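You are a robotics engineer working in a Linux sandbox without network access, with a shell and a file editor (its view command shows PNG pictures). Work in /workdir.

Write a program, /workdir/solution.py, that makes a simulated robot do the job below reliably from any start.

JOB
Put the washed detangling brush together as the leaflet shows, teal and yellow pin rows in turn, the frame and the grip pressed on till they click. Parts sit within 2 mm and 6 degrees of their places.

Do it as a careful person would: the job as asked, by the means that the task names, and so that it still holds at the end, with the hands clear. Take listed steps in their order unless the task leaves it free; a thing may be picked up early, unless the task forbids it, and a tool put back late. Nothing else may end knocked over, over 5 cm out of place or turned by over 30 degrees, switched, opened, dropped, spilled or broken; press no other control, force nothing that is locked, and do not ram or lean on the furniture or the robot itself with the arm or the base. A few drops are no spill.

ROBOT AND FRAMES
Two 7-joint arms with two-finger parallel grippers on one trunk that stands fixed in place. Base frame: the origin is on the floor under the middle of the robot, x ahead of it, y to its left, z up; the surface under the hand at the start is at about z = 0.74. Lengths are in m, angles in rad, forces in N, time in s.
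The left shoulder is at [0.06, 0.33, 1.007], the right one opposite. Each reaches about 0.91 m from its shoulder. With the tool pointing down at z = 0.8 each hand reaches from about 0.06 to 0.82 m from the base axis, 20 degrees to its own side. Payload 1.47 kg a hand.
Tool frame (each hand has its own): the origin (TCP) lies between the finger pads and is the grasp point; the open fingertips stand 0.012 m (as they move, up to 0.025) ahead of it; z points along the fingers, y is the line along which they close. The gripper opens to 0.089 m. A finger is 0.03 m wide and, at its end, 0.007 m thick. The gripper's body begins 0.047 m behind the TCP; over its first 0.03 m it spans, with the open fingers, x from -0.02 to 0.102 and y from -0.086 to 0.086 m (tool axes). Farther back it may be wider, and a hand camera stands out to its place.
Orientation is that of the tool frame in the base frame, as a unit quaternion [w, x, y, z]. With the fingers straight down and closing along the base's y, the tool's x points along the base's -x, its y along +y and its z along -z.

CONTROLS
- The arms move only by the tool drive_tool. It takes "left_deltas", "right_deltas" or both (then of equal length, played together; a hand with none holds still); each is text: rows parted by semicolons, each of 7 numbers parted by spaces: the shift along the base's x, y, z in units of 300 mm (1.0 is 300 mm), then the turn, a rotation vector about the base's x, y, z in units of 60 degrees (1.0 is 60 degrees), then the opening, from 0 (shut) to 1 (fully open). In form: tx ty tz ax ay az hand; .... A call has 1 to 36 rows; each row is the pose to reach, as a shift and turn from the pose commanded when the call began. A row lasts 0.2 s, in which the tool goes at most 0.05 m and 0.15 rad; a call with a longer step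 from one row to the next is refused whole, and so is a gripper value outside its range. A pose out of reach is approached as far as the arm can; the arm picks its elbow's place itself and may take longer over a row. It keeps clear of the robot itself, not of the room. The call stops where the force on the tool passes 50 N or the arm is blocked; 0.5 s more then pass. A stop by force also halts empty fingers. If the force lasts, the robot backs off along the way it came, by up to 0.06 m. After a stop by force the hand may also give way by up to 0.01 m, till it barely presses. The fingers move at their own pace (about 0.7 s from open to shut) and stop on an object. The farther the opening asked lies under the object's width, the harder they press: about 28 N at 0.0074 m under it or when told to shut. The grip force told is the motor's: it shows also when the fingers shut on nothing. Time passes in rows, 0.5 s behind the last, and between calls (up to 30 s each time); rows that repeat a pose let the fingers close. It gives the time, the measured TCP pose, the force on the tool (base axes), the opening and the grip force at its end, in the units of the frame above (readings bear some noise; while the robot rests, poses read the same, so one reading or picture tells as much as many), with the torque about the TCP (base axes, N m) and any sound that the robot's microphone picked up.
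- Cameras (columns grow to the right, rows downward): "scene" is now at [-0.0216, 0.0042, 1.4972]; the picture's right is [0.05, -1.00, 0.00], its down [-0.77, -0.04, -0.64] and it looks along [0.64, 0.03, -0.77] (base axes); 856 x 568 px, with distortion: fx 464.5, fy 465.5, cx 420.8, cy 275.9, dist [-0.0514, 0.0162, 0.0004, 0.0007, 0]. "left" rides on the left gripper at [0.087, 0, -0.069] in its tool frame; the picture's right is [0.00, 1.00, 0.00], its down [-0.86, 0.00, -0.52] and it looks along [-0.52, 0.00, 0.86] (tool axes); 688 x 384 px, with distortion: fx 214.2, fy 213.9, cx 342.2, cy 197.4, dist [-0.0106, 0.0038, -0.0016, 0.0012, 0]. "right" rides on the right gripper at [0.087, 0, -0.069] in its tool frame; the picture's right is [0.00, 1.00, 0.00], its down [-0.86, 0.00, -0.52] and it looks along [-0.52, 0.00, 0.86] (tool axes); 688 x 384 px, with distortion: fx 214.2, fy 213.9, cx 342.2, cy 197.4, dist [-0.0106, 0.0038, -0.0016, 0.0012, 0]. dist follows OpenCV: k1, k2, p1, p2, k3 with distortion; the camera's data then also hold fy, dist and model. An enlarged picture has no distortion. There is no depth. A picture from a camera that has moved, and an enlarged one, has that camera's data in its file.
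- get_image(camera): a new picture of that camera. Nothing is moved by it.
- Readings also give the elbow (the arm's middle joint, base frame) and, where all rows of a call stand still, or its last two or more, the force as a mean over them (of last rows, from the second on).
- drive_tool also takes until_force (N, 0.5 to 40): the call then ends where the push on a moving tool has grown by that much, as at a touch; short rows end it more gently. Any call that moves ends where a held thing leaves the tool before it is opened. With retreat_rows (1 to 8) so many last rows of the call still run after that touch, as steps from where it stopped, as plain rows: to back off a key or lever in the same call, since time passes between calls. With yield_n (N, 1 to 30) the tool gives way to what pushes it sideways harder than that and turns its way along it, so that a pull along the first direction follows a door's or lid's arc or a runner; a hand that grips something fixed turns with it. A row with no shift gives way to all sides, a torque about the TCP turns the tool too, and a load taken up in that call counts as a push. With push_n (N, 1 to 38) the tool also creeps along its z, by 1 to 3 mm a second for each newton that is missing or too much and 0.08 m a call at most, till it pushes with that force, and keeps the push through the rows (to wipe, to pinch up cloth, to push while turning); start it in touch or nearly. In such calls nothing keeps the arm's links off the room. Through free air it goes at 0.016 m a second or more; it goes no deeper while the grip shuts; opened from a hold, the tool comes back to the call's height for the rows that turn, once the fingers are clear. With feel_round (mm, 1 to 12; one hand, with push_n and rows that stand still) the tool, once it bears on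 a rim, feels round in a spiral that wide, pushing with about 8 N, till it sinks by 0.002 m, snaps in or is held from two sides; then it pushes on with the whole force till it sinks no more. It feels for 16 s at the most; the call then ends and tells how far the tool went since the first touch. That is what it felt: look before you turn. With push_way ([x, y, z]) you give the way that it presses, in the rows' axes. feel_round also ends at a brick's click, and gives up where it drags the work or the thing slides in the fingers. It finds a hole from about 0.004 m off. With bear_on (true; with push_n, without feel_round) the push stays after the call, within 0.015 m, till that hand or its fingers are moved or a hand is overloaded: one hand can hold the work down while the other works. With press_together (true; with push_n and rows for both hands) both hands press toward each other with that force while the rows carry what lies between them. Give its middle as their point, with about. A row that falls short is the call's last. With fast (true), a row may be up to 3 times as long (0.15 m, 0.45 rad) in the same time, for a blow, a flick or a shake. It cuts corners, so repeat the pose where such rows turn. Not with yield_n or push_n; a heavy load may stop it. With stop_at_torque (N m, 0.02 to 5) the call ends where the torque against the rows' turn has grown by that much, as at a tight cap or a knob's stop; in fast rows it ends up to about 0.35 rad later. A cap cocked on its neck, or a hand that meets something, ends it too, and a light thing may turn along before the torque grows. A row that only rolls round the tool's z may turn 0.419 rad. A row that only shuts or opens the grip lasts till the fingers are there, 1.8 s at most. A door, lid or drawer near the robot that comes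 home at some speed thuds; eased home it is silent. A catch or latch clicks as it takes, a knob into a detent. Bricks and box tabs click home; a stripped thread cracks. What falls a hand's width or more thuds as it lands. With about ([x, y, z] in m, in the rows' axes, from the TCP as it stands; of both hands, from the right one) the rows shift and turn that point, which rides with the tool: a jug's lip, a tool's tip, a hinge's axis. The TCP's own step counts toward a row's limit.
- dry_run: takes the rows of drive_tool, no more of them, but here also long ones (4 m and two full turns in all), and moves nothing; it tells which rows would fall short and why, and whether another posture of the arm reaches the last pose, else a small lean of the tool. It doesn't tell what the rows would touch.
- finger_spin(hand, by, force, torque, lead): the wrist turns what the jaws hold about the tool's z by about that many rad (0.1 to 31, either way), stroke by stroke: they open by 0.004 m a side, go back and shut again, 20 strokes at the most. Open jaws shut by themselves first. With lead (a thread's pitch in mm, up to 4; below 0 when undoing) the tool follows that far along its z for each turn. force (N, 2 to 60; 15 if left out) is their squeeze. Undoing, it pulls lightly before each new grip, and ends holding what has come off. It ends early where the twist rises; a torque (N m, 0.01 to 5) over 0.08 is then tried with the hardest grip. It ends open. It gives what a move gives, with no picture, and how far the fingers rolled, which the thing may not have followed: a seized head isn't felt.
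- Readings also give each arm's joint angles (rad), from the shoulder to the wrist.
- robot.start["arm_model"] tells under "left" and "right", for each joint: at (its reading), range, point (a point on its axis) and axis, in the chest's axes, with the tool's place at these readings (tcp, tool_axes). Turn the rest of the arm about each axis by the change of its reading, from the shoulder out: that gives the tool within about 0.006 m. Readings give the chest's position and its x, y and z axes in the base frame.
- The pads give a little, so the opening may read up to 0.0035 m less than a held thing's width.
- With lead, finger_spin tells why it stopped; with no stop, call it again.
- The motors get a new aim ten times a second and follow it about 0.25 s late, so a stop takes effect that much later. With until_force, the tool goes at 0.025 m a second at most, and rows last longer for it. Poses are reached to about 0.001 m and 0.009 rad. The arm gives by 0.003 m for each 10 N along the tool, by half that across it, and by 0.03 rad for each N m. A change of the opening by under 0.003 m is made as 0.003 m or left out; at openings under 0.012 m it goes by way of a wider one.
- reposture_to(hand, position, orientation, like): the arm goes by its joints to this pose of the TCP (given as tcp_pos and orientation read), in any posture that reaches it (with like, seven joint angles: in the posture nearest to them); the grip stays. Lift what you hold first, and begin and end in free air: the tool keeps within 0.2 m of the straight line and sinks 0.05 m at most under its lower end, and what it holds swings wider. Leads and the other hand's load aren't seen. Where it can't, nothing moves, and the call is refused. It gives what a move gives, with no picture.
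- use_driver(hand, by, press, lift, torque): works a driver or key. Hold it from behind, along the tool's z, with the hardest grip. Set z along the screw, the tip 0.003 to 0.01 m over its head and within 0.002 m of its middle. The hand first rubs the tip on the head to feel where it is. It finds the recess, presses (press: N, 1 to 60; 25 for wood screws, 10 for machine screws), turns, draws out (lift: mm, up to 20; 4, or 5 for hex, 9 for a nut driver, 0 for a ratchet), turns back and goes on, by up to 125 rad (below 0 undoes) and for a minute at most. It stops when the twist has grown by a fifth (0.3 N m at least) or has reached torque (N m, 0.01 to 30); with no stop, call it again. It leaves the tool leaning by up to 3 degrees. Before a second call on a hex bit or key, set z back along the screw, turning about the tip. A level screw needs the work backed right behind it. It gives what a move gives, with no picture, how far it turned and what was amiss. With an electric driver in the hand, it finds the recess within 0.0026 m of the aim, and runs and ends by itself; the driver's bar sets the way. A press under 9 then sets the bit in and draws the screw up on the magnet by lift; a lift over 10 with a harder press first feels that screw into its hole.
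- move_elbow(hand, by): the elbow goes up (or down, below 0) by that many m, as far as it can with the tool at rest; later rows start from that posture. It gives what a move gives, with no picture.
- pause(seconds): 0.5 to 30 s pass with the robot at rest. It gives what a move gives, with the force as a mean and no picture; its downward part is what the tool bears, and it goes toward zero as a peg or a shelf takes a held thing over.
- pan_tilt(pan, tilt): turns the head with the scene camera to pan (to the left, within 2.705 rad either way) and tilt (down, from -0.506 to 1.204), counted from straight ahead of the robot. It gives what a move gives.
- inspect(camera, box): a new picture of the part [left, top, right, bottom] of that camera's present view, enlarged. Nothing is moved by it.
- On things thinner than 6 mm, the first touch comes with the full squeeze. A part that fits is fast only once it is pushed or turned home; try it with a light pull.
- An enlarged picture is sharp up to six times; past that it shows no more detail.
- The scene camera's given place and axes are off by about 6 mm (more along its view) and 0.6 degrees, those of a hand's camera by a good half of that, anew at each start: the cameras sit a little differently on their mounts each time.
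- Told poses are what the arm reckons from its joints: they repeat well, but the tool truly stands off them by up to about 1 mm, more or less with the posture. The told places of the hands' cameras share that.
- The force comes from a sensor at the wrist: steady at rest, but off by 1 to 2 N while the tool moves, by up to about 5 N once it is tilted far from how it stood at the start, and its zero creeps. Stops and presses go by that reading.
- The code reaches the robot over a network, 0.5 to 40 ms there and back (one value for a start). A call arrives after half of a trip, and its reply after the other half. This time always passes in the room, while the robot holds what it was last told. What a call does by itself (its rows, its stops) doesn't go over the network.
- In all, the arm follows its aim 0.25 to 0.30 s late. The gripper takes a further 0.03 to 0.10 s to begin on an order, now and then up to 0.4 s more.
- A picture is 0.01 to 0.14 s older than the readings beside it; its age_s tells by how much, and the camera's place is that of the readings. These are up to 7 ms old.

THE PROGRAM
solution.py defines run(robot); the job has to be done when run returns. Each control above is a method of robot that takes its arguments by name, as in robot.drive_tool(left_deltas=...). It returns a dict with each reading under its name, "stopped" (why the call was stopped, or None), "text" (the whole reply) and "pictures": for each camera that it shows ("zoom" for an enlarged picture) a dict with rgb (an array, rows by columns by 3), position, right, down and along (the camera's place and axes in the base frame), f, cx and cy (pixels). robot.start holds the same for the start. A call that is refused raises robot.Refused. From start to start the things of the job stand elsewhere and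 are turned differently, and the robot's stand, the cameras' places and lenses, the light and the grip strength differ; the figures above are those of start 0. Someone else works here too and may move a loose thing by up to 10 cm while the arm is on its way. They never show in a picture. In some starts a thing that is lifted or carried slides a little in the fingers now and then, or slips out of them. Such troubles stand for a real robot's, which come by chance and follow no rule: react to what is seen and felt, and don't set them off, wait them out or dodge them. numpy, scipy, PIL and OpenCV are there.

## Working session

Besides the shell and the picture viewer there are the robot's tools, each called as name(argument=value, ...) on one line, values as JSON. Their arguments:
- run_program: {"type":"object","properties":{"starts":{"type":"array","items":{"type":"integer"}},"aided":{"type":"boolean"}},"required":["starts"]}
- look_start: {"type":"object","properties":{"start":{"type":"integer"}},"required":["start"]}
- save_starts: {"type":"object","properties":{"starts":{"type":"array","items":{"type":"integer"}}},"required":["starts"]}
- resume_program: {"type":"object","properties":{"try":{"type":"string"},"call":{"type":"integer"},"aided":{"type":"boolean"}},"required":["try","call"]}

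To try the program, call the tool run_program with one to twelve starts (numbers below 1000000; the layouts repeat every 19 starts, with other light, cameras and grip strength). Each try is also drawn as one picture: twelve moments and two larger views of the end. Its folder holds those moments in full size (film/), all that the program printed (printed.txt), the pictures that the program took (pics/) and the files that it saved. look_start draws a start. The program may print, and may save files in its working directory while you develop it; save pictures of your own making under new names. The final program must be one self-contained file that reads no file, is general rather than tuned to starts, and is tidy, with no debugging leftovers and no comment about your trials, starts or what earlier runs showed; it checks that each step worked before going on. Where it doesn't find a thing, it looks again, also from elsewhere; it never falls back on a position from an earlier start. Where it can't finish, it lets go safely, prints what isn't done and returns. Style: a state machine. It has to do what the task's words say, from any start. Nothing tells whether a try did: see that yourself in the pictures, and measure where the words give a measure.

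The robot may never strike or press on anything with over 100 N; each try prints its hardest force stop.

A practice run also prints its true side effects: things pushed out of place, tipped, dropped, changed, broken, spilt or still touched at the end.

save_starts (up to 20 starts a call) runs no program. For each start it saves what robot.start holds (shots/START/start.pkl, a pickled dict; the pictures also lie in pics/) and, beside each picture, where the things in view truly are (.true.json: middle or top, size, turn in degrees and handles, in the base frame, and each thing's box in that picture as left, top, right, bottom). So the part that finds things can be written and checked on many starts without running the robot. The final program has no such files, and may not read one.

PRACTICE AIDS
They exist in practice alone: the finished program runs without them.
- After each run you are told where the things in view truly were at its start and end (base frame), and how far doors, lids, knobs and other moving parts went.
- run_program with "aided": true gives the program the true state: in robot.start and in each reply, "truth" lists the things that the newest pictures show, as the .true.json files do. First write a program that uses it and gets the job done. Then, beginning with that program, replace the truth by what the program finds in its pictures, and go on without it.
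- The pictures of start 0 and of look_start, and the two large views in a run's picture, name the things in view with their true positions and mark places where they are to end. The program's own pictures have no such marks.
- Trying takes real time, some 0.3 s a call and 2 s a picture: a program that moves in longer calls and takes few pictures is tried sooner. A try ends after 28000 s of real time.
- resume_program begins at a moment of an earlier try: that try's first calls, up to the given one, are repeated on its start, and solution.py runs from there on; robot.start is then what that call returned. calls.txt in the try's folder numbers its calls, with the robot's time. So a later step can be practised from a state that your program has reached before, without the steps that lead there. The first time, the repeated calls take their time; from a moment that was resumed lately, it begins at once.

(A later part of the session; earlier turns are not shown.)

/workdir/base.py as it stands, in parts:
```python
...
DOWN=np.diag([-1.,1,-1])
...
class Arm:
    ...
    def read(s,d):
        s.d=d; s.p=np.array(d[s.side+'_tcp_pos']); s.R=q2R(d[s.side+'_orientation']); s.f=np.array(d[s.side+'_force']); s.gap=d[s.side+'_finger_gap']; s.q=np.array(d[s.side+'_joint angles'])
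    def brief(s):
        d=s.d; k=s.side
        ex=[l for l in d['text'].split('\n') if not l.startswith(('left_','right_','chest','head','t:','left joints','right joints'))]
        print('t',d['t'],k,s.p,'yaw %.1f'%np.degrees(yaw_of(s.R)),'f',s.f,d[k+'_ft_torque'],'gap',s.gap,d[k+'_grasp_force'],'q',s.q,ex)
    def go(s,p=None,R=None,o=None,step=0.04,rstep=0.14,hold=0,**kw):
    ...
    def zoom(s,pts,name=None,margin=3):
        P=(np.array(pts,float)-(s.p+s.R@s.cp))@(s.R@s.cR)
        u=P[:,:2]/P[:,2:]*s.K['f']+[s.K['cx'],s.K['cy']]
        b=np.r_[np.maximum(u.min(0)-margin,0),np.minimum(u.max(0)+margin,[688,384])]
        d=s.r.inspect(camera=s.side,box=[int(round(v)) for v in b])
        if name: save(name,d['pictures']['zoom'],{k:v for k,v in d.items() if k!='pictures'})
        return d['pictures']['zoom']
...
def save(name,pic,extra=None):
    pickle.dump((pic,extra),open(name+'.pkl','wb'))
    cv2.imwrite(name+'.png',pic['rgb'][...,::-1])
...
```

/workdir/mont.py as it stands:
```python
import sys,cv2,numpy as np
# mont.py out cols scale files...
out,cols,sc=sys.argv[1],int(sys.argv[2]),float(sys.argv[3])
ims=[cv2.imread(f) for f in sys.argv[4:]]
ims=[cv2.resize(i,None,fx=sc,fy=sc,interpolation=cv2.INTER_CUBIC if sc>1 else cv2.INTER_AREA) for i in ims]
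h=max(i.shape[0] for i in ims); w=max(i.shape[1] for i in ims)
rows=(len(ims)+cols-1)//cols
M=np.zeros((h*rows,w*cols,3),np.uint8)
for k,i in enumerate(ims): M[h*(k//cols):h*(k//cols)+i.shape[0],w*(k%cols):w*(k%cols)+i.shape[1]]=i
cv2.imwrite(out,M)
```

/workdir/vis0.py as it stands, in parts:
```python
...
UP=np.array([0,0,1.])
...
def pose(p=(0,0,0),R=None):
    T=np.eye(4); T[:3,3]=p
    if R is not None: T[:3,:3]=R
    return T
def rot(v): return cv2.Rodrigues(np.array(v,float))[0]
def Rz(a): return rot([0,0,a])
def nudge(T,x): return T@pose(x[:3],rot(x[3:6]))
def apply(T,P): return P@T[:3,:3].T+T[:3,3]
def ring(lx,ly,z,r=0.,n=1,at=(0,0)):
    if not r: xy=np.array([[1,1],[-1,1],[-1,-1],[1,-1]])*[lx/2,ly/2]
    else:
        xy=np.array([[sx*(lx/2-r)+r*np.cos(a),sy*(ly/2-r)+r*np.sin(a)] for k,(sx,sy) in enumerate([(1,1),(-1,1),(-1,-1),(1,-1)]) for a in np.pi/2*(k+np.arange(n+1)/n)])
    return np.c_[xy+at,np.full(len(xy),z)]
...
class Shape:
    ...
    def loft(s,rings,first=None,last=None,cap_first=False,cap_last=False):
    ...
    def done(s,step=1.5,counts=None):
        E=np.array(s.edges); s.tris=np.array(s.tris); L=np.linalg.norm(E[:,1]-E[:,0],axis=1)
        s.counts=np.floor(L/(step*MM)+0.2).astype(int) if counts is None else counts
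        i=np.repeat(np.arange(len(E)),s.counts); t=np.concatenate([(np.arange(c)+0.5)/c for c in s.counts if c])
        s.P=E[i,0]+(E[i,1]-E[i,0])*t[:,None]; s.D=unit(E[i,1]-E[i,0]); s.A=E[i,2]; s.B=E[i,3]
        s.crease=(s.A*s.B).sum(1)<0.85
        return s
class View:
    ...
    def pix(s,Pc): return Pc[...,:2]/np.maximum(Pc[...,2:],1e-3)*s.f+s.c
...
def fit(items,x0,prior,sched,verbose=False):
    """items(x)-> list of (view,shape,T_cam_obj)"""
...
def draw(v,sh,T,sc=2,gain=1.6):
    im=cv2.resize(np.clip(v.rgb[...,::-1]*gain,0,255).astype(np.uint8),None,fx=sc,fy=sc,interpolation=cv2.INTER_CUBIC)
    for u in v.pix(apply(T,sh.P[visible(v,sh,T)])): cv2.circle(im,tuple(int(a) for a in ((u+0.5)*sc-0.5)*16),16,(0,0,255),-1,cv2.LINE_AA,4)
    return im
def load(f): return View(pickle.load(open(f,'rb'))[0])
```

View /workdir/pics/a.png

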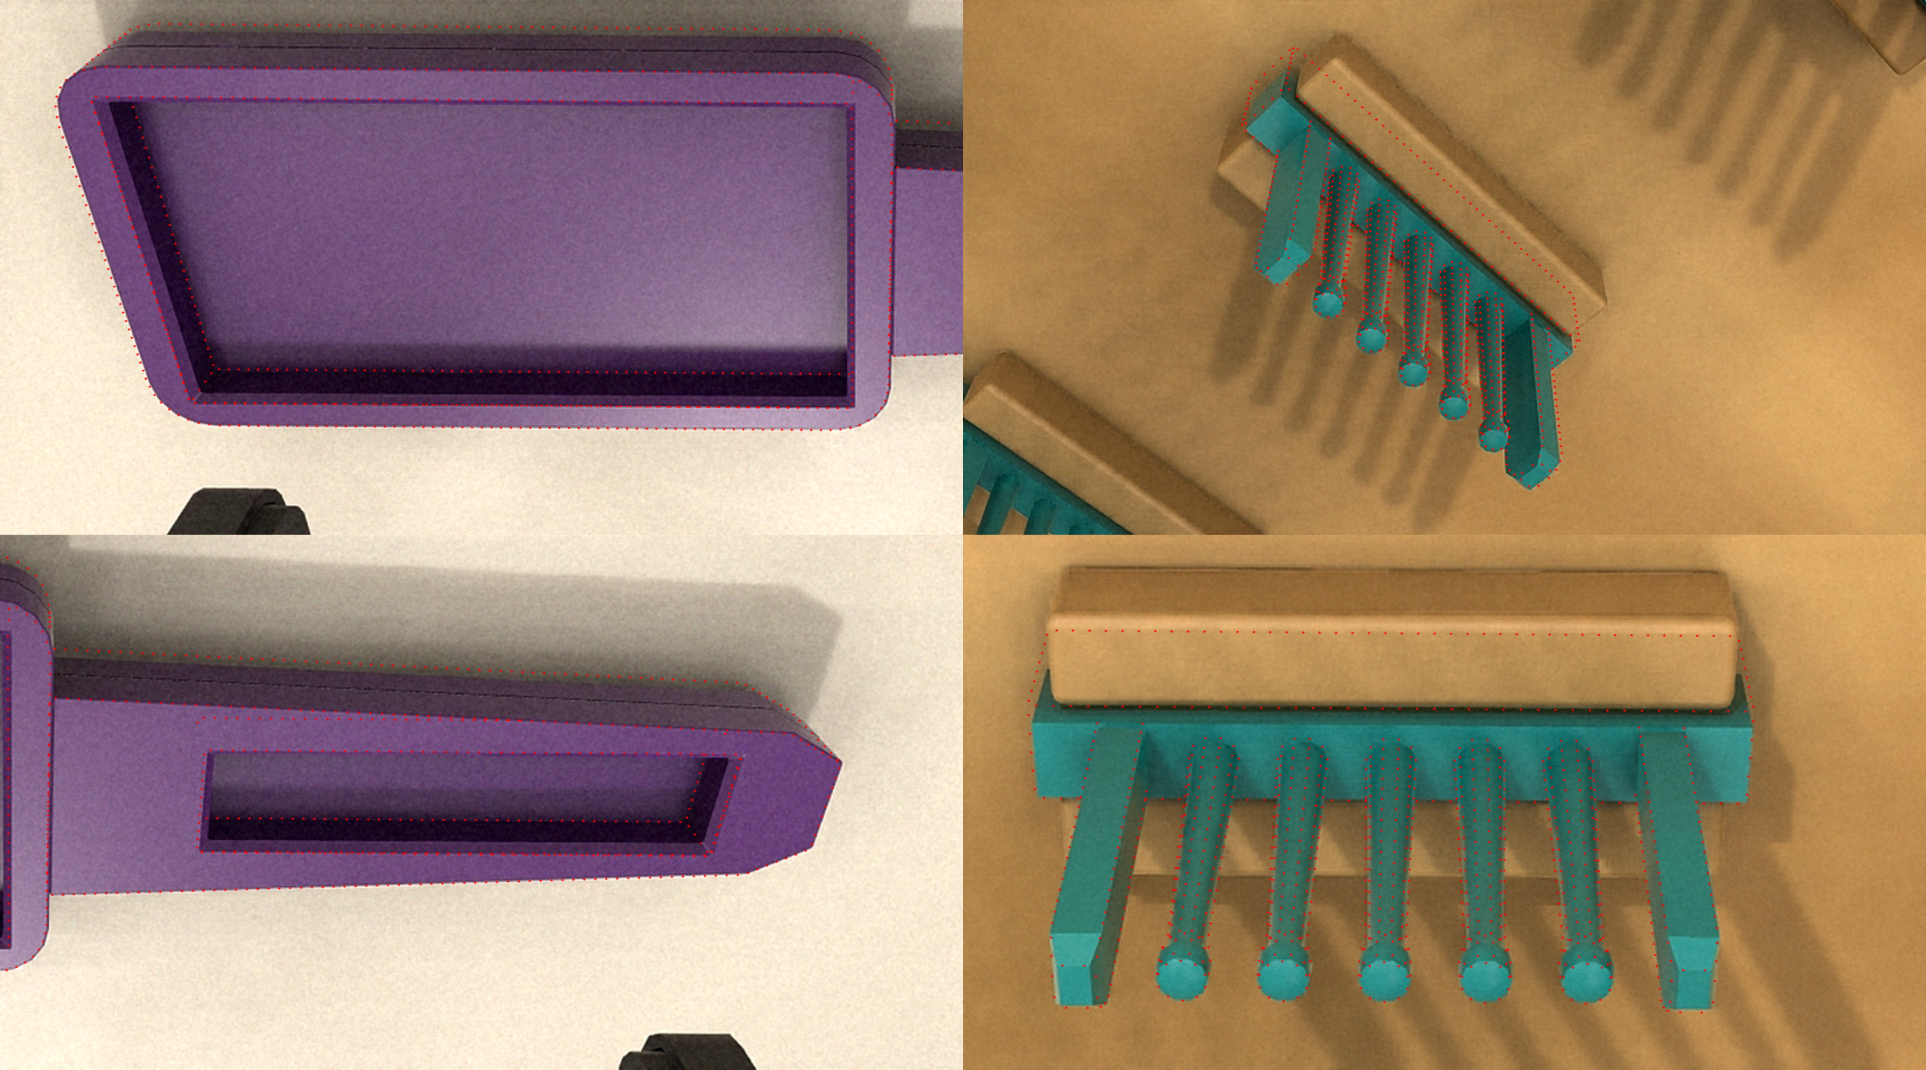

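```bash
cd /workdir; cat > geo3.py <<'E'
from geo2 import *
def grip(g,counts=None):
    L,Wd,bc,hb,r,h1,h2,i2,H,i3,dl=g; s=Shape()
    s.loft([ring(L-2*bc,Wd-2*bc,0),ring(L,Wd,bc),ring(L,Wd,hb)],first=-UP,last=UP,cap_first=True,cap_last=True)
    s.loft([ring(L-dl,Wd-0.02,hb,r,3),ring(L-dl,Wd-0.02,h1,r,3),ring(L-dl-2*i2,Wd-2*i2,h2,r,3),ring(L-dl-2*i3,Wd-2*i3,H,r*0.8,3)],last=UP,cap_last=True)
    return s.done(1.0,counts=counts)
def run2(mk,g0,gp,files,T0,cam0,show,groups=None,fine=(0.3,0.2,0.15,0.12,0.12,0.12),sc=2):
    V=[load(R+f+'.pkl') for f in files]; sh=mk(g0); cache={}; n=len(g0); groups=groups or list(range(len(V))); G=max(groups)+1
    def items(x):
        key=tuple(x[:n])
        if key not in cache: cache[key]=mk(x[:n],sh.counts)
        return [(v,cache[key],np.linalg.inv(nudge(v.told,cam0))@nudge(T0,x[n+6*k:n+6*k+6])) for v,k in zip(V,groups)]
    pp=np.tile([2e-3]*3+[0.006,0.006,0.02],G)
    x,sd=fit(items,np.r_[g0,np.zeros(6*G)],np.r_[np.full(n,1e-3),pp],[2,1.5,1,0.6,0.3,0.2])
    x,sd=fit(items,x,np.r_[gp,pp],fine)
    print(files[0],'\nobj',x[n:].reshape(-1,6)*1e3,'\ng',x[:n],'\nsd',sd[:n])
    it=items(x); cv2.imwrite(f'pics/fit_{files[0]}.png',np.vstack([draw(*it[i],sc=sc) for i in show]))
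    return it
if __name__=='__main__':
    cam=np.array([-0.5,1.4,2.15,-3.5,9,-11])*1e-3
    run2(pad,[98,48,13,5.7,42.7,1,1,1.5,8],[1e-3,1e-3]+[0.3]*5+[1,1],[f'pad{i}' for i in range(4)],pose([0.479,0.253,0.748],Rz(np.radians(159))),cam,[0])
    run2(frame,[112,60,8,92.4,37.8,4],[0.001,0.3,1,1,1,1],[f'frame{i}' for i in range(3)],pose([0.585,0.314,0.755],Rz(np.radians(-81))),cam,[1])
    y=np.radians(-141)
    run2(back,[112,60,8,99,49,1,7,14.7,32,154.5,23,163,14,113,70,15,1,6],[0.001,0.3]+[0.5]*16,[f'back{i}_{j}' for i in range(4) for j in range(2)],pose(np.array([0.582,0.053,0.74])-Rz(y)@[0.0535,0,0],Rz(y)),cam,[2,3],[0,0,1,1,2,2,3,3])
    camr=np.array([2.85,-3,0.,-5,1.3,3])*1e-3
    run2(row,[31,42,5,8,15.7,2.6,4.5,2.5,1.8,5.2,2.9,2,2.63,30.2],[0.5,0.01]+[0.3]*12,[f'long{i}' for i in range(5)],pose([0.523,-0.19,0.748],Rz(np.radians(-1))),camr,[1,2])
    run2(row,[24,42,5,8,15.7,2.6,4.5,2.5,1.8,5.2,2.9,2,2.63,23.2],[0.5,0.01]+[0.3]*12,[f'short{i}' for i in range(5)],pose([0.623,-0.192,0.748],Rz(np.radians(-1))),camr,[2])
    for sgn in (1,-1):
        T=pose([0.729,0.314,0.755],Rz(np.radians(-164))@rot([sgn*np.pi/2,0,0]))@pose([0,0,-0.008])
        it=run2(grip,[69,13.4,1.5,7,3,11,14,1.2,16,3,1],[0.01]+[1]*10,['grip0','grip2','grip3'],T,cam,[0,1,2],fine=(1,0.6,0.4,0.3,0.2,0.2),sc=1)
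        import shutil; shutil.copy('pics/fit_grip0.png',f'pics/g{sgn}.png')
E
time python3 geo3.py;  python3 mont.py pics/a.png 2 1 pics/g1.png pics/g-1.png
```

```text
pad0 
obj [[-0.77  0.1  -0.33 -1.28 -0.98  5.77]
 [-0.96  0.16  0.28 -1.65  8.42  4.99]
 [-0.51  0.08 -0.28 -4.45  1.27  6.42]
 [-0.53  0.01 -0.03 -5.34 -8.08  5.07]] 
g [98.   48.   13.05  5.54 42.79  0.99  1.1   1.33  7.79] 
sd [0.   0.   0.01 0.02 0.04 0.01 0.03 0.07 0.07]
frame0 
obj [[ 0.26  0.02 -0.49  3.93 -2.8  -3.82]
 [ 0.47 -0.26 -0.46  3.22  0.59 -0.82]
 [-0.12 -0.27 -0.31  2.63  9.26 -1.55]] 
g [112.    59.89   7.9   92.36  37.7    3.99] 
sd [0.   0.07 0.11 0.07 0.06 0.07]
back0_0 
obj [[-0.28  0.32 -0.7  -0.82 -2.63  4.74]
 [ 0.06  0.38 -0.59  5.42  0.47  4.71]
 [-0.51  0.25 -0.27  0.51  6.23  4.92]
 [-0.71  0.03 -0.39 -5.69  3.96  5.54]] 
g [112.    60.     7.73  99.14  48.93   1.22   8.17  14.89  32.   155.04  22.96 163.48  14.12 113.49  70.17  13.97   1.21   5.74] 
sd [0.   0.05 0.08 0.05 0.04 0.02 0.07 0.05 0.06 0.24 0.08 0.12 0.16 0.06 0.09 0.04 0.02 0.21]
long0 
obj [[-2.07 -0.5   1.46  0.32  1.62 -3.37]
 [-1.4  -0.31  1.13 -1.47 -1.84 -4.7 ]
 [-0.06  0.44  1.11 -3.53 -2.92 -4.56]
 [ 2.07 -1.11  1.68  0.77 -0.33 -5.45]
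 [ 0.01 -3.13  1.69 -2.6  -2.12 -3.7 ]] 
g [30.96 42.    5.04  8.15 15.78  2.63  4.46  2.5   1.63  5.2   2.87  2.02  2.66 30.35] 
sd [0.21 0.01 0.04 0.2  0.03 0.03 0.04 0.12 0.16 0.01 0.04 0.04 0.03 0.19]
short0 
obj [[ 0.02 -3.    1.77 -1.5  -2.51 -4.6 ]
 [ 1.91 -0.97  1.16 -1.26 -0.89 -5.82]
 [ 0.28  0.55  1.18 -3.76 -3.54 -5.25]
 [-1.   -0.48  1.3  -1.68 -0.47 -7.59]
 [-1.87 -0.83  1.63  0.74  1.24 -6.54]] 
g [24.05 42.    5.05  8.03 15.78  2.62  4.52  2.45  1.8   5.2   2.83  2.1   2.67 23.3 ] 
sd [0.19 0.01 0.04 0.17 0.03 0.04 0.05 0.11 0.16 0.01 0.05 0.05 0.03 0.18]
grip0 
obj [[ -0.29   0.03   0.4   -6.06   3.38   3.19]
 [ -0.48  -0.15  -0.8    5.69   3.41 -10.29]
 [ -0.57  -0.44  -0.59   1.86   5.76  -4.51]] 
g [69.   13.71  1.31  7.94  3.65 10.85 13.02  0.25 16.03  2.92 -0.19] 
sd [0.01 0.15 0.04 0.09 0.38 0.84 0.07 0.09 0.07 0.09 0.27]
grip0 
obj [[-0.28  0.24 -0.26 -3.82 -2.08 -6.72]
 [-0.44  0.    0.95 -5.73 -5.63  6.8 ]
 [-0.21 -0.34  0.84 -2.31 -9.43 -7.7 ]] 
g [69.   13.73  2.97  7.97  0.47 11.04 14.41  0.1  15.9   1.17 -0.18] 
sd [0.01 0.16 0.06 0.09 0.39 0.98 0.08 0.08 0.08 0.09 0.31]
real	0m10.375s
user	0m17.745s
sys	0m0.204s
```

View /workdir/pics/a.png

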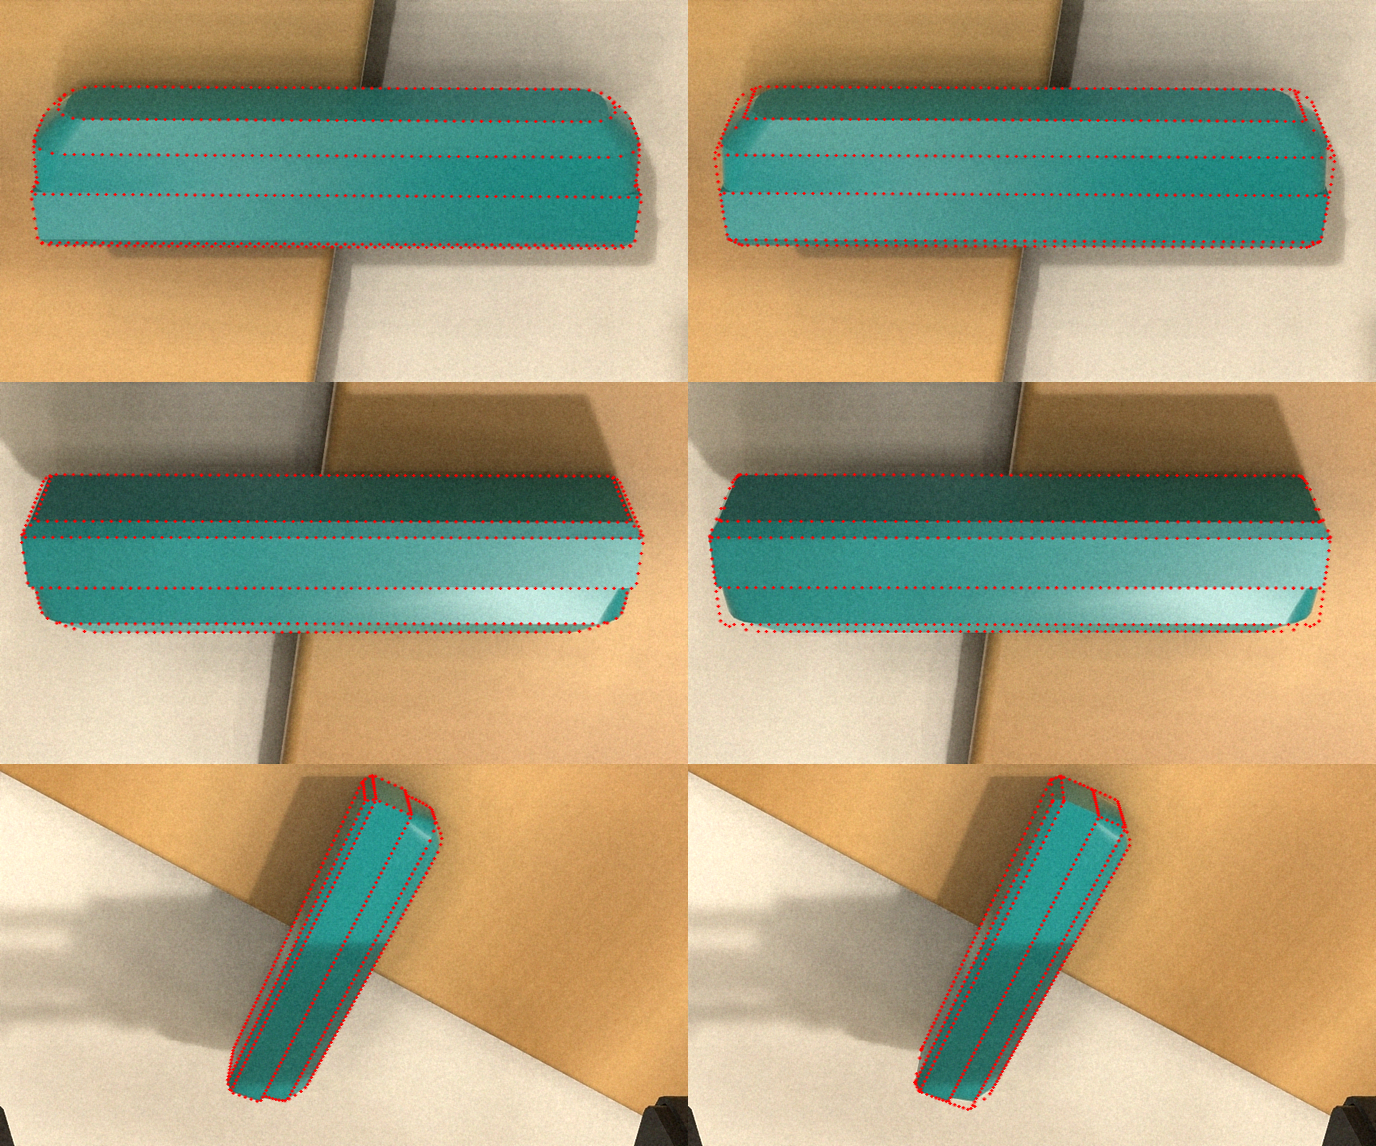

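```bash
cd /workdir
cat > ex1.py <<'E'
def run(robot):
    import json,sys
    log=open('log.txt','w'); so=sys.stdout; sys.stdout=log
    L=Arm(robot,'left'); Rr=Arm(robot,'right')
    L.brief(); Rr.brief()
    L.go([0.25,0.62,1.08],Rz(1.57)@DOWN); Rr.go([0.25,-0.55,1.08],Rz(-1.57)@DOWN); L.brief(); Rr.brief()
    robot.pan_tilt(pan=0.2,tilt=0.88)
    d=robot.inspect(camera='scene',box=[80,60,776,520]); save('survey',d['pictures']['zoom'],d['truth']); tr=d['truth']
    TT=lambda n:[t for t in tr if t['name']==n]
    print(robot.dry_run(left_deltas='1.2 -1 -0.5 0 0 0 1; 2.2 -1 -0.8 0 0 0 1; 1 -1 -0.8 0 0 -1.5 1; 1 -1 -0.8 0 0 -2.5 1'))
    def look(A,name,t,yaw):
        c=np.array(t['centre']); S=np.array([0.06,0.33*A.sg]); r=c[:2]-S; az=np.arctan2(r[1],r[0]); far=np.linalg.norm(r)
        p=np.r_[S+r/far*min(far-0.02,0.64),0.88]
        A.go(p,Rz(az+yaw)@DOWN); A.brief()
        A.zoom([c+[a,b,0] for a in(-.1,.1) for b in (-.1,.1)],name)
    for name,key in [('pad','slotted pad'),('grip','handle grip'),('frame','grey frame'),('back','brush back')]:
        if TT(key): look(L,name,TT(key)[0],0.5)
    b=TT('brush back')[0]['centre']; px=[b[0]-0.2,b[1]-0.05]
    L.go(px+[0.79],Rz(1.57)@DOWN,o=0); L.go(px+[0.770]); L.brief(); L.go(L.p-[0,0,0.012],step=0.001,until_force=5); L.brief(); L.read(robot.pause(seconds=0.5)); L.brief(); L.go(px+[0.9])
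    L.go([0.25,0.62,1.08],Rz(1.57)@DOWN,o=1)
    look(Rr,'long',TT('long pin row')[1],-0.5); look(Rr,'short',TT('short pin row')[1],-0.5)
    Rr.go(px+[0.82],DOWN,o=0); Rr.go(px+[0.770]); Rr.brief(); Rr.go(Rr.p-[0,0,0.012],step=0.001,until_force=5); Rr.brief(); Rr.read(robot.pause(seconds=0.5)); Rr.brief(); Rr.go(px+[0.9])
    log.close(); sys.stdout=so
E
cat base.py ex1.py > solution.py
```

```text
(no output)
```

run_program(starts=[7,8,12,15,17,10], aided=true)

```text
start 7: the program ran to its end; ended at 43 s after 28 calls; force stops 0; side effects: none; picture: runs/004_start7/film.png
truly, at the start (base frame, m): brush back middle [0.631, 0.075, 0.748], turned 51.0 degrees; slotted pad middle [0.449, 0.297, 0.752], turned 23.0 degrees; long pin row middle [0.512, -0.103, 0.763], turned -94.0 degrees; short pin row middle [0.612, -0.111, 0.76], turned -94.0 degrees; long pin row middle [0.508, -0.158, 0.763], turned -94.0 degrees; short pin row middle [0.607, -0.166, 0.76], turned -94.0 degrees; long pin row middle [0.503, -0.213, 0.763], turned -94.0 degrees; short pin row middle [0.603, -0.22, 0.76], turned -94.0 degrees; long pin row middle [0.499, -0.268, 0.763], turned -94.0 degrees; grey frame middle [0.625, 0.319, 0.759], turned -92.0 degrees; handle grip middle [0.738, 0.35, 0.755], turned 120.0 degrees; parts board middle [0.595, -0.2, 0.747], turned -94.0 degrees; parts board middle [0.616, 0.349, 0.747], turned -92.0 degrees
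truly, at the end (base frame, m): brush back middle [0.631, 0.075, 0.748], turned 51.0 degrees; slotted pad middle [0.449, 0.297, 0.752], turned 23.0 degrees; long pin row middle [0.512, -0.103, 0.763], turned -94.0 degrees; short pin row middle [0.612, -0.111, 0.76], turned -94.0 degrees; long pin row middle [0.508, -0.158, 0.763], turned -94.0 degrees; short pin row middle [0.607, -0.166, 0.76], turned -94.0 degrees; long pin row middle [0.503, -0.213, 0.763], turned -94.0 degrees; short pin row middle [0.603, -0.22, 0.76], turned -94.0 degrees; long pin row middle [0.499, -0.268, 0.763], turned -94.0 degrees; grey frame middle [0.625, 0.319, 0.759], turned -92.0 degrees; handle grip middle [0.738, 0.35, 0.755], turned 120.0 degrees; parts board middle [0.595, -0.2, 0.747], turned -94.0 degrees; parts board middle [0.616, 0.349, 0.747], turned -92.0 degrees; folded teal t-shirt middle [0.453, 0.796, 0.769], turned -89.0 degrees; folded grey t-shirt middle [0.47, 0.801, 0.749], turned -91.0 degrees

start 8: the program ran to its end; ended at 39 s after 28 calls; force stops 0; side effects: none; picture: runs/004_start8/film.png
truly, at the start (base frame, m): brush back middle [0.564, 0.164, 0.748], turned -138.0 degrees; slotted pad middle [0.477, 0.375, 0.753], turned -164.0 degrees; long pin row middle [0.507, -0.023, 0.763], turned -90.0 degrees; short pin row middle [0.607, -0.024, 0.76], turned -90.0 degrees; long pin row middle [0.507, -0.078, 0.763], turned -90.0 degrees; short pin row middle [0.607, -0.079, 0.76], turned -90.0 degrees; long pin row middle [0.506, -0.133, 0.763], turned -90.0 degrees; short pin row middle [0.606, -0.134, 0.76], turned -90.0 degrees; long pin row middle [0.506, -0.188, 0.763], turned -90.0 degrees; grey frame middle [0.603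, 0.462, 0.759], turned -82.0 degrees; handle grip middle [0.652, 0.524, 0.755], turned -96.0 degrees; parts board middle [0.597, -0.114, 0.747], turned -90.0 degrees; parts board middle [0.589, 0.491, 0.747], turned -82.0 degrees; leaflet middle [0.893, 0.204, 0.873], turned -89.0 degrees
truly, at the end (base frame, m): brush back middle [0.564, 0.164, 0.748], turned -138.0 degrees; slotted pad middle [0.477, 0.375, 0.753], turned -164.0 degrees; long pin row middle [0.507, -0.023, 0.763], turned -90.0 degrees; short pin row middle [0.607, -0.024, 0.76], turned -90.0 degrees; long pin row middle [0.507, -0.078, 0.763], turned -90.0 degrees; short pin row middle [0.607, -0.079, 0.76], turned -90.0 degrees; long pin row middle [0.506, -0.133, 0.763], turned -90.0 degrees; short pin row middle [0.606, -0.134, 0.76], turned -90.0 degrees; long pin row middle [0.506, -0.188, 0.763], turned -90.0 degrees; grey frame middle [0.603, 0.462, 0.759], turned -82.0 degrees; handle grip middle [0.652, 0.524, 0.755], turned -96.0 degrees; parts board middle [0.597, -0.114, 0.747], turned -90.0 degrees

start 12: the program ran to its end; ended at 47 s after 29 calls; force stops 0; side effects: none; picture: runs/004_start12/film.png
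truly, at the start (base frame, m): brush back middle [0.73, 0.143, 0.748], turned 134.0 degrees; slotted pad middle [0.553, 0.41, 0.753], turned -159.0 degrees; long pin row middle [0.605, -0.023, 0.763], turned -92.0 degrees; short pin row middle [0.705, -0.027, 0.76], turned -92.0 degrees; long pin row middle [0.603, -0.078, 0.763], turned -92.0 degrees; short pin row middle [0.703, -0.082, 0.76], turned -92.0 degrees; long pin row middle [0.601, -0.133, 0.763], turned -92.0 degrees; short pin row middle [0.7, -0.137, 0.76], turned -92.0 degrees; long pin row middle [0.598, -0.188, 0.763], turned -92.0 degrees; grey frame middle [0.718, 0.475, 0.759], turned -85.0 degrees; handle grip middle [0.8, 0.558, 0.755], turned 129.0 degrees; parts board middle [0.691, -0.116, 0.747], turned -92.0 degrees; folded teal t-shirt middle [0.553, 0.896, 0.769], turned -89.0 degrees
truly, at the end (base frame, m): brush back middle [0.73, 0.143, 0.748], turned 134.0 degrees; slotted pad middle [0.553, 0.41, 0.753], turned -159.0 degrees; long pin row middle [0.605, -0.023, 0.763], turned -92.0 degrees; short pin row middle [0.705, -0.027, 0.76], turned -92.0 degrees; long pin row middle [0.603, -0.078, 0.763], turned -92.0 degrees; short pin row middle [0.703, -0.082, 0.76], turned -92.0 degrees; long pin row middle [0.601, -0.133, 0.763], turned -92.0 degrees; short pin row middle [0.7, -0.137, 0.76], turned -92.0 degrees; long pin row middle [0.598, -0.188, 0.763], turned -92.0 degrees; grey frame middle [0.718, 0.475, 0.759], turned -85.0 degrees; handle grip middle [0.8, 0.558, 0.755], turned 129.0 degrees; parts board middle [0.691, -0.116, 0.747], turned -92.0 degrees

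start 15: the program ran to its end; ended at 43 s after 28 calls; force stops 0; side effects: none; picture: runs/004_start15/film.png
truly, at the start (base frame, m): brush back middle [0.654, 0.232, 0.748], turned 120.0 degrees; slotted pad middle [0.393, 0.447, 0.745], turned -93.0 degrees; long pin row middle [0.551, 0.052, 0.763], turned -98.0 degrees; short pin row middle [0.65, 0.038, 0.76], turned -98.0 degrees; long pin row middle [0.543, -0.003, 0.763], turned -98.0 degrees; short pin row middle [0.642, -0.017, 0.76], turned -98.0 degrees; long pin row middle [0.536, -0.057, 0.763], turned -98.0 degrees; short pin row middle [0.635, -0.071, 0.76], turned -98.0 degrees; long pin row middle [0.528, -0.112, 0.763], turned -98.0 degrees; grey frame middle [0.661, 0.541, 0.759], turned -80.0 degrees; handle grip middle [0.766, 0.619, 0.755], turned -3.0 degrees; parts board middle [0.628, -0.05, 0.747], turned -98.0 degrees
truly, at the end (base frame, m): brush back middle [0.654, 0.232, 0.748], turned 120.0 degrees; slotted pad middle [0.393, 0.447, 0.745], turned -93.0 degrees; long pin row middle [0.551, 0.052, 0.763], turned -98.0 degrees; short pin row middle [0.65, 0.038, 0.76], turned -98.0 degrees; long pin row middle [0.543, -0.003, 0.763], turned -98.0 degrees; short pin row middle [0.642, -0.017, 0.76], turned -98.0 degrees; long pin row middle [0.536, -0.057, 0.763], turned -98.0 degrees; short pin row middle [0.635, -0.071, 0.76], turned -98.0 degrees; long pin row middle [0.528, -0.112, 0.763], turned -98.0 degrees; grey frame middle [0.661, 0.541, 0.759], turned -80.0 degrees; handle grip middle [0.766, 0.619, 0.755], turned -3.0 degrees; parts board middle [0.628, -0.05, 0.747], turned -98.0 degrees

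start 17: the program ran to its end; ended at 47 s after 28 calls; force stops 0; side effects: none; picture: runs/004_start17/film.png
truly, at the start (base frame, m): brush back middle [0.613, 0.022, 0.748], turned 102.0 degrees; slotted pad middle [0.466, 0.256, 0.753], turned -133.0 degrees; long pin row middle [0.517, -0.164, 0.763], turned -98.0 degrees; short pin row middle [0.616, -0.177, 0.76], turned -98.0 degrees; long pin row middle [0.51, -0.218, 0.763], turned -98.0 degrees; short pin row middle [0.609, -0.232, 0.76], turned -98.0 degrees; long pin row middle [0.502, -0.273, 0.763], turned -98.0 degrees; short pin row middle [0.601, -0.286, 0.76], turned -98.0 degrees; long pin row middle [0.495, -0.327, 0.763], turned -98.0 degrees; grey frame middle [0.606, 0.342, 0.759], turned -85.0 degrees; handle grip middle [0.664, 0.355, 0.755], turned -104.0 degrees; parts board middle [0.594, -0.265, 0.747], turned -98.0 degrees; parts board middle [0.594, 0.371, 0.747], turned -85.0 degrees
truly, at the end (base frame, m): brush back middle [0.613, 0.022, 0.748], turned 102.0 degrees; slotted pad middle [0.466, 0.256, 0.753], turned -133.0 degrees; long pin row middle [0.517, -0.164, 0.763], turned -98.0 degrees; short pin row middle [0.616, -0.177, 0.76], turned -98.0 degrees; long pin row middle [0.51, -0.218, 0.763], turned -98.0 degrees; short pin row middle [0.609, -0.232, 0.76], turned -98.0 degrees; long pin row middle [0.502, -0.273, 0.763], turned -98.0 degrees; short pin row middle [0.601, -0.286, 0.76], turned -98.0 degrees; long pin row middle [0.495, -0.327, 0.763], turned -98.0 degrees; grey frame middle [0.606, 0.342, 0.759], turned -85.0 degrees; handle grip middle [0.664, 0.355, 0.755], turned -104.0 degrees; parts board middle [0.594, -0.265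, 0.747], turned -98.0 degrees; folded teal t-shirt middle [0.454, 0.746, 0.769], turned -89.0 degrees; folded grey t-shirt middle [0.471, 0.751, 0.749], turned -91.0 degrees

start 10: the program ran to its end; ended at 51 s after 29 calls; force stops 0; side effects: none; picture: runs/004_start10/film.png
truly, at the start (base frame, m): brush back middle [0.693, 0.233, 0.748], turned 107.0 degrees; slotted pad middle [0.506, 0.578, 0.753], turned -41.0 degrees; long pin row middle [0.544, 0.042, 0.763], turned -100.0 degrees; short pin row middle [0.643, 0.024, 0.76], turned -100.0 degrees; long pin row middle [0.535, -0.012, 0.763], turned -100.0 degrees; short pin row middle [0.633, -0.03, 0.76], turned -100.0 degrees; long pin row middle [0.525, -0.066, 0.763], turned -100.0 degrees; short pin row middle [0.623, -0.084, 0.76], turned -100.0 degrees; long pin row middle [0.515, -0.12, 0.763], turned -100.0 degrees; grey frame middle [0.649, 0.529, 0.759], turned -102.0 degrees; handle grip middle [0.748, 0.546, 0.755], turned 55.0 degrees; parts board middle [0.617, -0.062, 0.747], turned -100.0 degrees; parts board middle [0.646, 0.56, 0.747], turned -102.0 degrees
truly, at the end (base frame, m): brush back middle [0.693, 0.233, 0.748], turned 107.0 degrees; slotted pad middle [0.506, 0.578, 0.753], turned -41.0 degrees; long pin row middle [0.544, 0.042, 0.763], turned -100.0 degrees; short pin row middle [0.643, 0.024, 0.76], turned -100.0 degrees; long pin row middle [0.535, -0.012, 0.763], turned -100.0 degrees; short pin row middle [0.633, -0.03, 0.76], turned -100.0 degrees; long pin row middle [0.525, -0.066, 0.763], turned -100.0 degrees; short pin row middle [0.623, -0.084, 0.76], turned -100.0 degrees; long pin row middle [0.515, -0.12, 0.763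], turned -100.0 degrees; grey frame middle [0.649, 0.529, 0.759], turned -102.0 degrees; handle grip middle [0.748, 0.546, 0.755], turned 55.0 degrees; parts board middle [0.617, -0.062, 0.747], turned -100.0 degrees; parts board middle [0.646, 0.56, 0.747], turned -102.0 degrees
```

```bash
cd /workdir; cut -c1-600 runs/004_start12/log.txt | sed 's/\[-\?0\.[0-9]*, -\?0\.[0-9]*, -\?0\.[0-9]*\] gap/gap/'; for s in 7 8 10 15 17; do echo $s; grep -A1 -E "STOP|SHORT" runs/004_start$s/log.txt | cut -c1-100 | grep -v "^--" | grep -v "^STOP.*touch"; done
cat > top.py <<'E'
from vis0 import *
ims=[]
for s in [7,8,10,12,15,17]:
    v=load(f'runs/004_start{s}/survey.pkl')
    X,Y=np.meshgrid(np.arange(1.0,0.2,-0.002),np.arange(0.8,-0.5,-0.002),indexing='ij')
    u=v.pix(apply(np.linalg.inv(v.told),np.stack([X,Y,0*X+0.745],-1))).astype(np.float32)
    ims.append(cv2.remap(v.rgb[...,::-1].copy(),u[...,0],u[...,1],cv2.INTER_LINEAR))
cv2.imwrite('pics/a.png',np.vstack([np.hstack(ims[i:i+2]) for i in (0,2,4)]))
E
python3 top.py
```

```text
t 0.0 left [0.3287 0.6271 1.0412] yaw -0.0 f [0. 0. 0.] gap 0.0889 0.0 q [-0.981 -0.269  0.127  2.103  0.035  1.304  2.276] []
t 0.0 right [ 0.4364 -0.1544  1.0274] yaw 0.1 f [0. 0. 0.] gap 0.0889 0.0 q [ 1.452 -0.358 -0.88   2.084 -0.284  1.302 -2.461] []
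t 8.0 left [0.2503 0.6202 1.0796] yaw 89.8 f [ 0.4 -0.1  0.3] gap 0.0889 0.1 q [-0.251 -0.548 -0.552  2.136 -0.272  1.489 -2.286] []
t 10.9 right [ 0.2494 -0.5502  1.0801] yaw -90.3 f [ 0.1 -0.1 -0.3] gap 0.0889 0.0 q [ 0.438 -1.045 -0.705  2.217 -0.606  1.801 -1.686] []
{'stopped': None, 'text': 'left hand would fall short: row 2, 3, 4 (row 2: the arm is stretched; short by 0.143 m and 0.0 rad; another posture of the arm reaches the last pose)', 'left hand would fall short': 'row 2, 3, 4 (row 2: the arm is stretched; short by 0.143 m and 0.0 rad; another posture of the arm reaches the last pose)', 'truth': [{'name': 'brush back', 'centre': [0.73, 0.143, 0.748], 'size': [0.219, 0.06, 0.015], 'yaw': 134.0, 'tilt': 0, 'foot_top_z': [0.74, 0.755]}, {'name': 'slotted pad', 'centre': [0.553, 0.41, 0.753], 'size': [0.098, 0.048, 0.011], 'yaw': -159.0, 'tilt': 8, 'fo
t 14.8 left [0.5339 0.4056 0.8805] yaw 38.1 f [0.2 0.4 0. ] gap 0.0889 0.1 q [ 0.194  0.147 -0.358  2.14   0.054  0.862 -2.674] []
t 16.4 left [0.6711 0.5191 0.8795] yaw 45.6 f [-0.1 -0.1  0.4] gap 0.0889 0.1 q [-0.068  0.693 -0.333  1.346  0.236  1.147 -2.775] []
t 17.5 left [0.6845 0.468  0.8804] yaw 41.0 f [-0.3  0.  -0.3] gap 0.0889 0.1 q [-0.009  0.677 -0.297  1.363  0.209  1.126 -2.759] []
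t 19.7 left [0.677  0.1579 0.8806] yaw 13.3 f [0.4 0.6 0.2] gap 0.0889 0.0 q [ 0.353  0.674 -0.112  1.34   0.07   1.138 -2.674] []
t 23.0 left [0.5303 0.092  0.7696] yaw 89.7 f [ 0.3 -0.1  0.5] gap 0.0 22.7 q [ 0.784  0.508 -0.33   2.005  0.258  0.667 -1.285] []
STOP stopped in row 11 (left hand): the force on the tool changed by as much as was asked; the commanded pose now lies on the row's line, as far along as the tool got
t 25.7 left [0.5301 0.092  0.7645] yaw 89.7 f [-0.2  0.2  0.3] gap 0.0 23.3 q [ 0.78   0.518 -0.323  2.005  0.26   0.656 -1.286] ["stopped in row 11 (left hand): the force on the tool changed by as much as was asked; the commanded pose now lies on the row's line, as far along as the tool got"]
t 26.7 left [0.5301 0.0919 0.7645] yaw 89.7 f [-0.1 -0.1  0. ] gap 0.0 22.3 q [ 0.778  0.518 -0.321  2.005  0.262  0.656 -1.288] []
t 37.2 right [ 0.5853 -0.0872  0.8814] yaw -3.6 f [0.  0.2 0. ] gap 0.0889 0.0 q [ 1.134  0.614 -0.871  1.686  0.525  1.084 -2.979] []
t 39.0 right [ 0.6568 -0.0984  0.8788] yaw -7.3 f [ 0.1 -0.2  0.1] gap 0.0889 0.0 q [ 0.895  0.833 -0.81   1.319  0.593  1.241 -2.951] []
t 42.0 right [0.5291 0.0929 0.7693] yaw -0.2 f [ 0.2  0.  -0.3] gap 0.0 22.2 q [ 1.237  0.932 -0.7    1.452  0.658  1.002 -2.761] []
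STOP stopped in row 9 (right hand): the force on the tool changed by as much as was asked; the commanded pose now lies on the row's line, as far along as the tool got
t 44.3 right [0.5288 0.0934 0.7641] yaw -0.2 f [-0.2 -0.1  0.3] gap 0.0 21.7 q [ 1.232  0.939 -0.689  1.452  0.658  0.993 -2.761] ["stopped in row 9 (right hand): the force on the tool changed by as much as was asked; the commanded pose now lies on the row's line, as far along as the tool got"]
t 45.3 right [0.5288 0.0934 0.7641] yaw -0.2 f [-0.2  0.1  0.1] gap 0.0 21.8 q [ 1.232  0.939 -0.689  1.452  0.658  0.993 -2.761] []
7
STOP stopped in row 9 (left hand): the force on the tool changed by as much as was asked; the comman
t 24.2 left [0.4308 0.0247 0.7642] yaw 89.8 f [0.4 0.1 0.1] [-0.01, 0.04, 0.0] gap 0.0 22.7 q [ 1.24
STOP stopped in row 11 (right hand): the force on the tool changed by as much as was asked; the comm
t 40.8 right [0.4311 0.0251 0.763 ] yaw 0.1 f [-0.5  0.   1.2] [-0.02, 0.08, -0.01] gap 0.0 23.0 q [
8
STOP stopped in row 9 (left hand): the force on the tool changed by as much as was asked; the comman
t 20.6 left [0.3643 0.1131 0.7644] yaw 90.2 f [ 0.1 -0.2  0.4] [0.04, 0.02, 0.01] gap 0.0 22.5 q [ 2
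STOP stopped in row 9 (right hand): the force on the tool changed by as much as was asked; the comma
t 36.2 right [0.3638 0.1137 0.7642] yaw -0.1 f [0.  0.2 0.1] [-0.05, -0.02, 0.02] gap 0.0 22.6 q [ 1
10
STOP stopped in row 8 (left hand): the force on the tool changed by as much as was asked; the comman
t 28.6 left [0.4934 0.183  0.7644] yaw 89.7 f [-0.3 -0.2  0.5] [0.04, -0.02, 0.01] gap 0.0 23.3 q [ 
STOP stopped in row 10 (right hand): the force on the tool changed by as much as was asked; the comm
t 48.2 right [0.4921 0.1833 0.7649] yaw 0.2 f [-0.2 -0.1  0.8] [-0.03, -0.01, 0.0] gap 0.0 17.1 q [ 
15
STOP stopped in row 9 (left hand): the force on the tool changed by as much as was asked; the comman
t 22.9 left [0.4537 0.1819 0.7646] yaw 89.7 f [0.  0.  0.2] [0.03, 0.0, 0.01] gap 0.0 21.9 q [ 2.161
STOP stopped in row 10 (right hand): the force on the tool changed by as much as was asked; the comm
t 40.9 right [0.4546 0.1823 0.7649] yaw -0.1 f [-0.5 -0.2  0.8] [-0.02, -0.03, 0.0] gap 0.0 22.3 q [
17
STOP stopped in row 10 (left hand): the force on the tool changed by as much as was asked; the comma
t 26.1 left [ 0.4122 -0.0297  0.7644] yaw 89.7 f [-0.2  0.2  0.5] [-0.03, 0.0, 0.0] gap 0.0 21.5 q [
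STOP stopped in row 10 (right hand): the force on the tool changed by as much as was asked; the comm
t 44.8 right [ 0.4145 -0.0272  0.7645] yaw -0.5 f [ 0.2 -0.1  0. ] [0.03, 0.01, 0.01] gap 0.0 18.8 q
```

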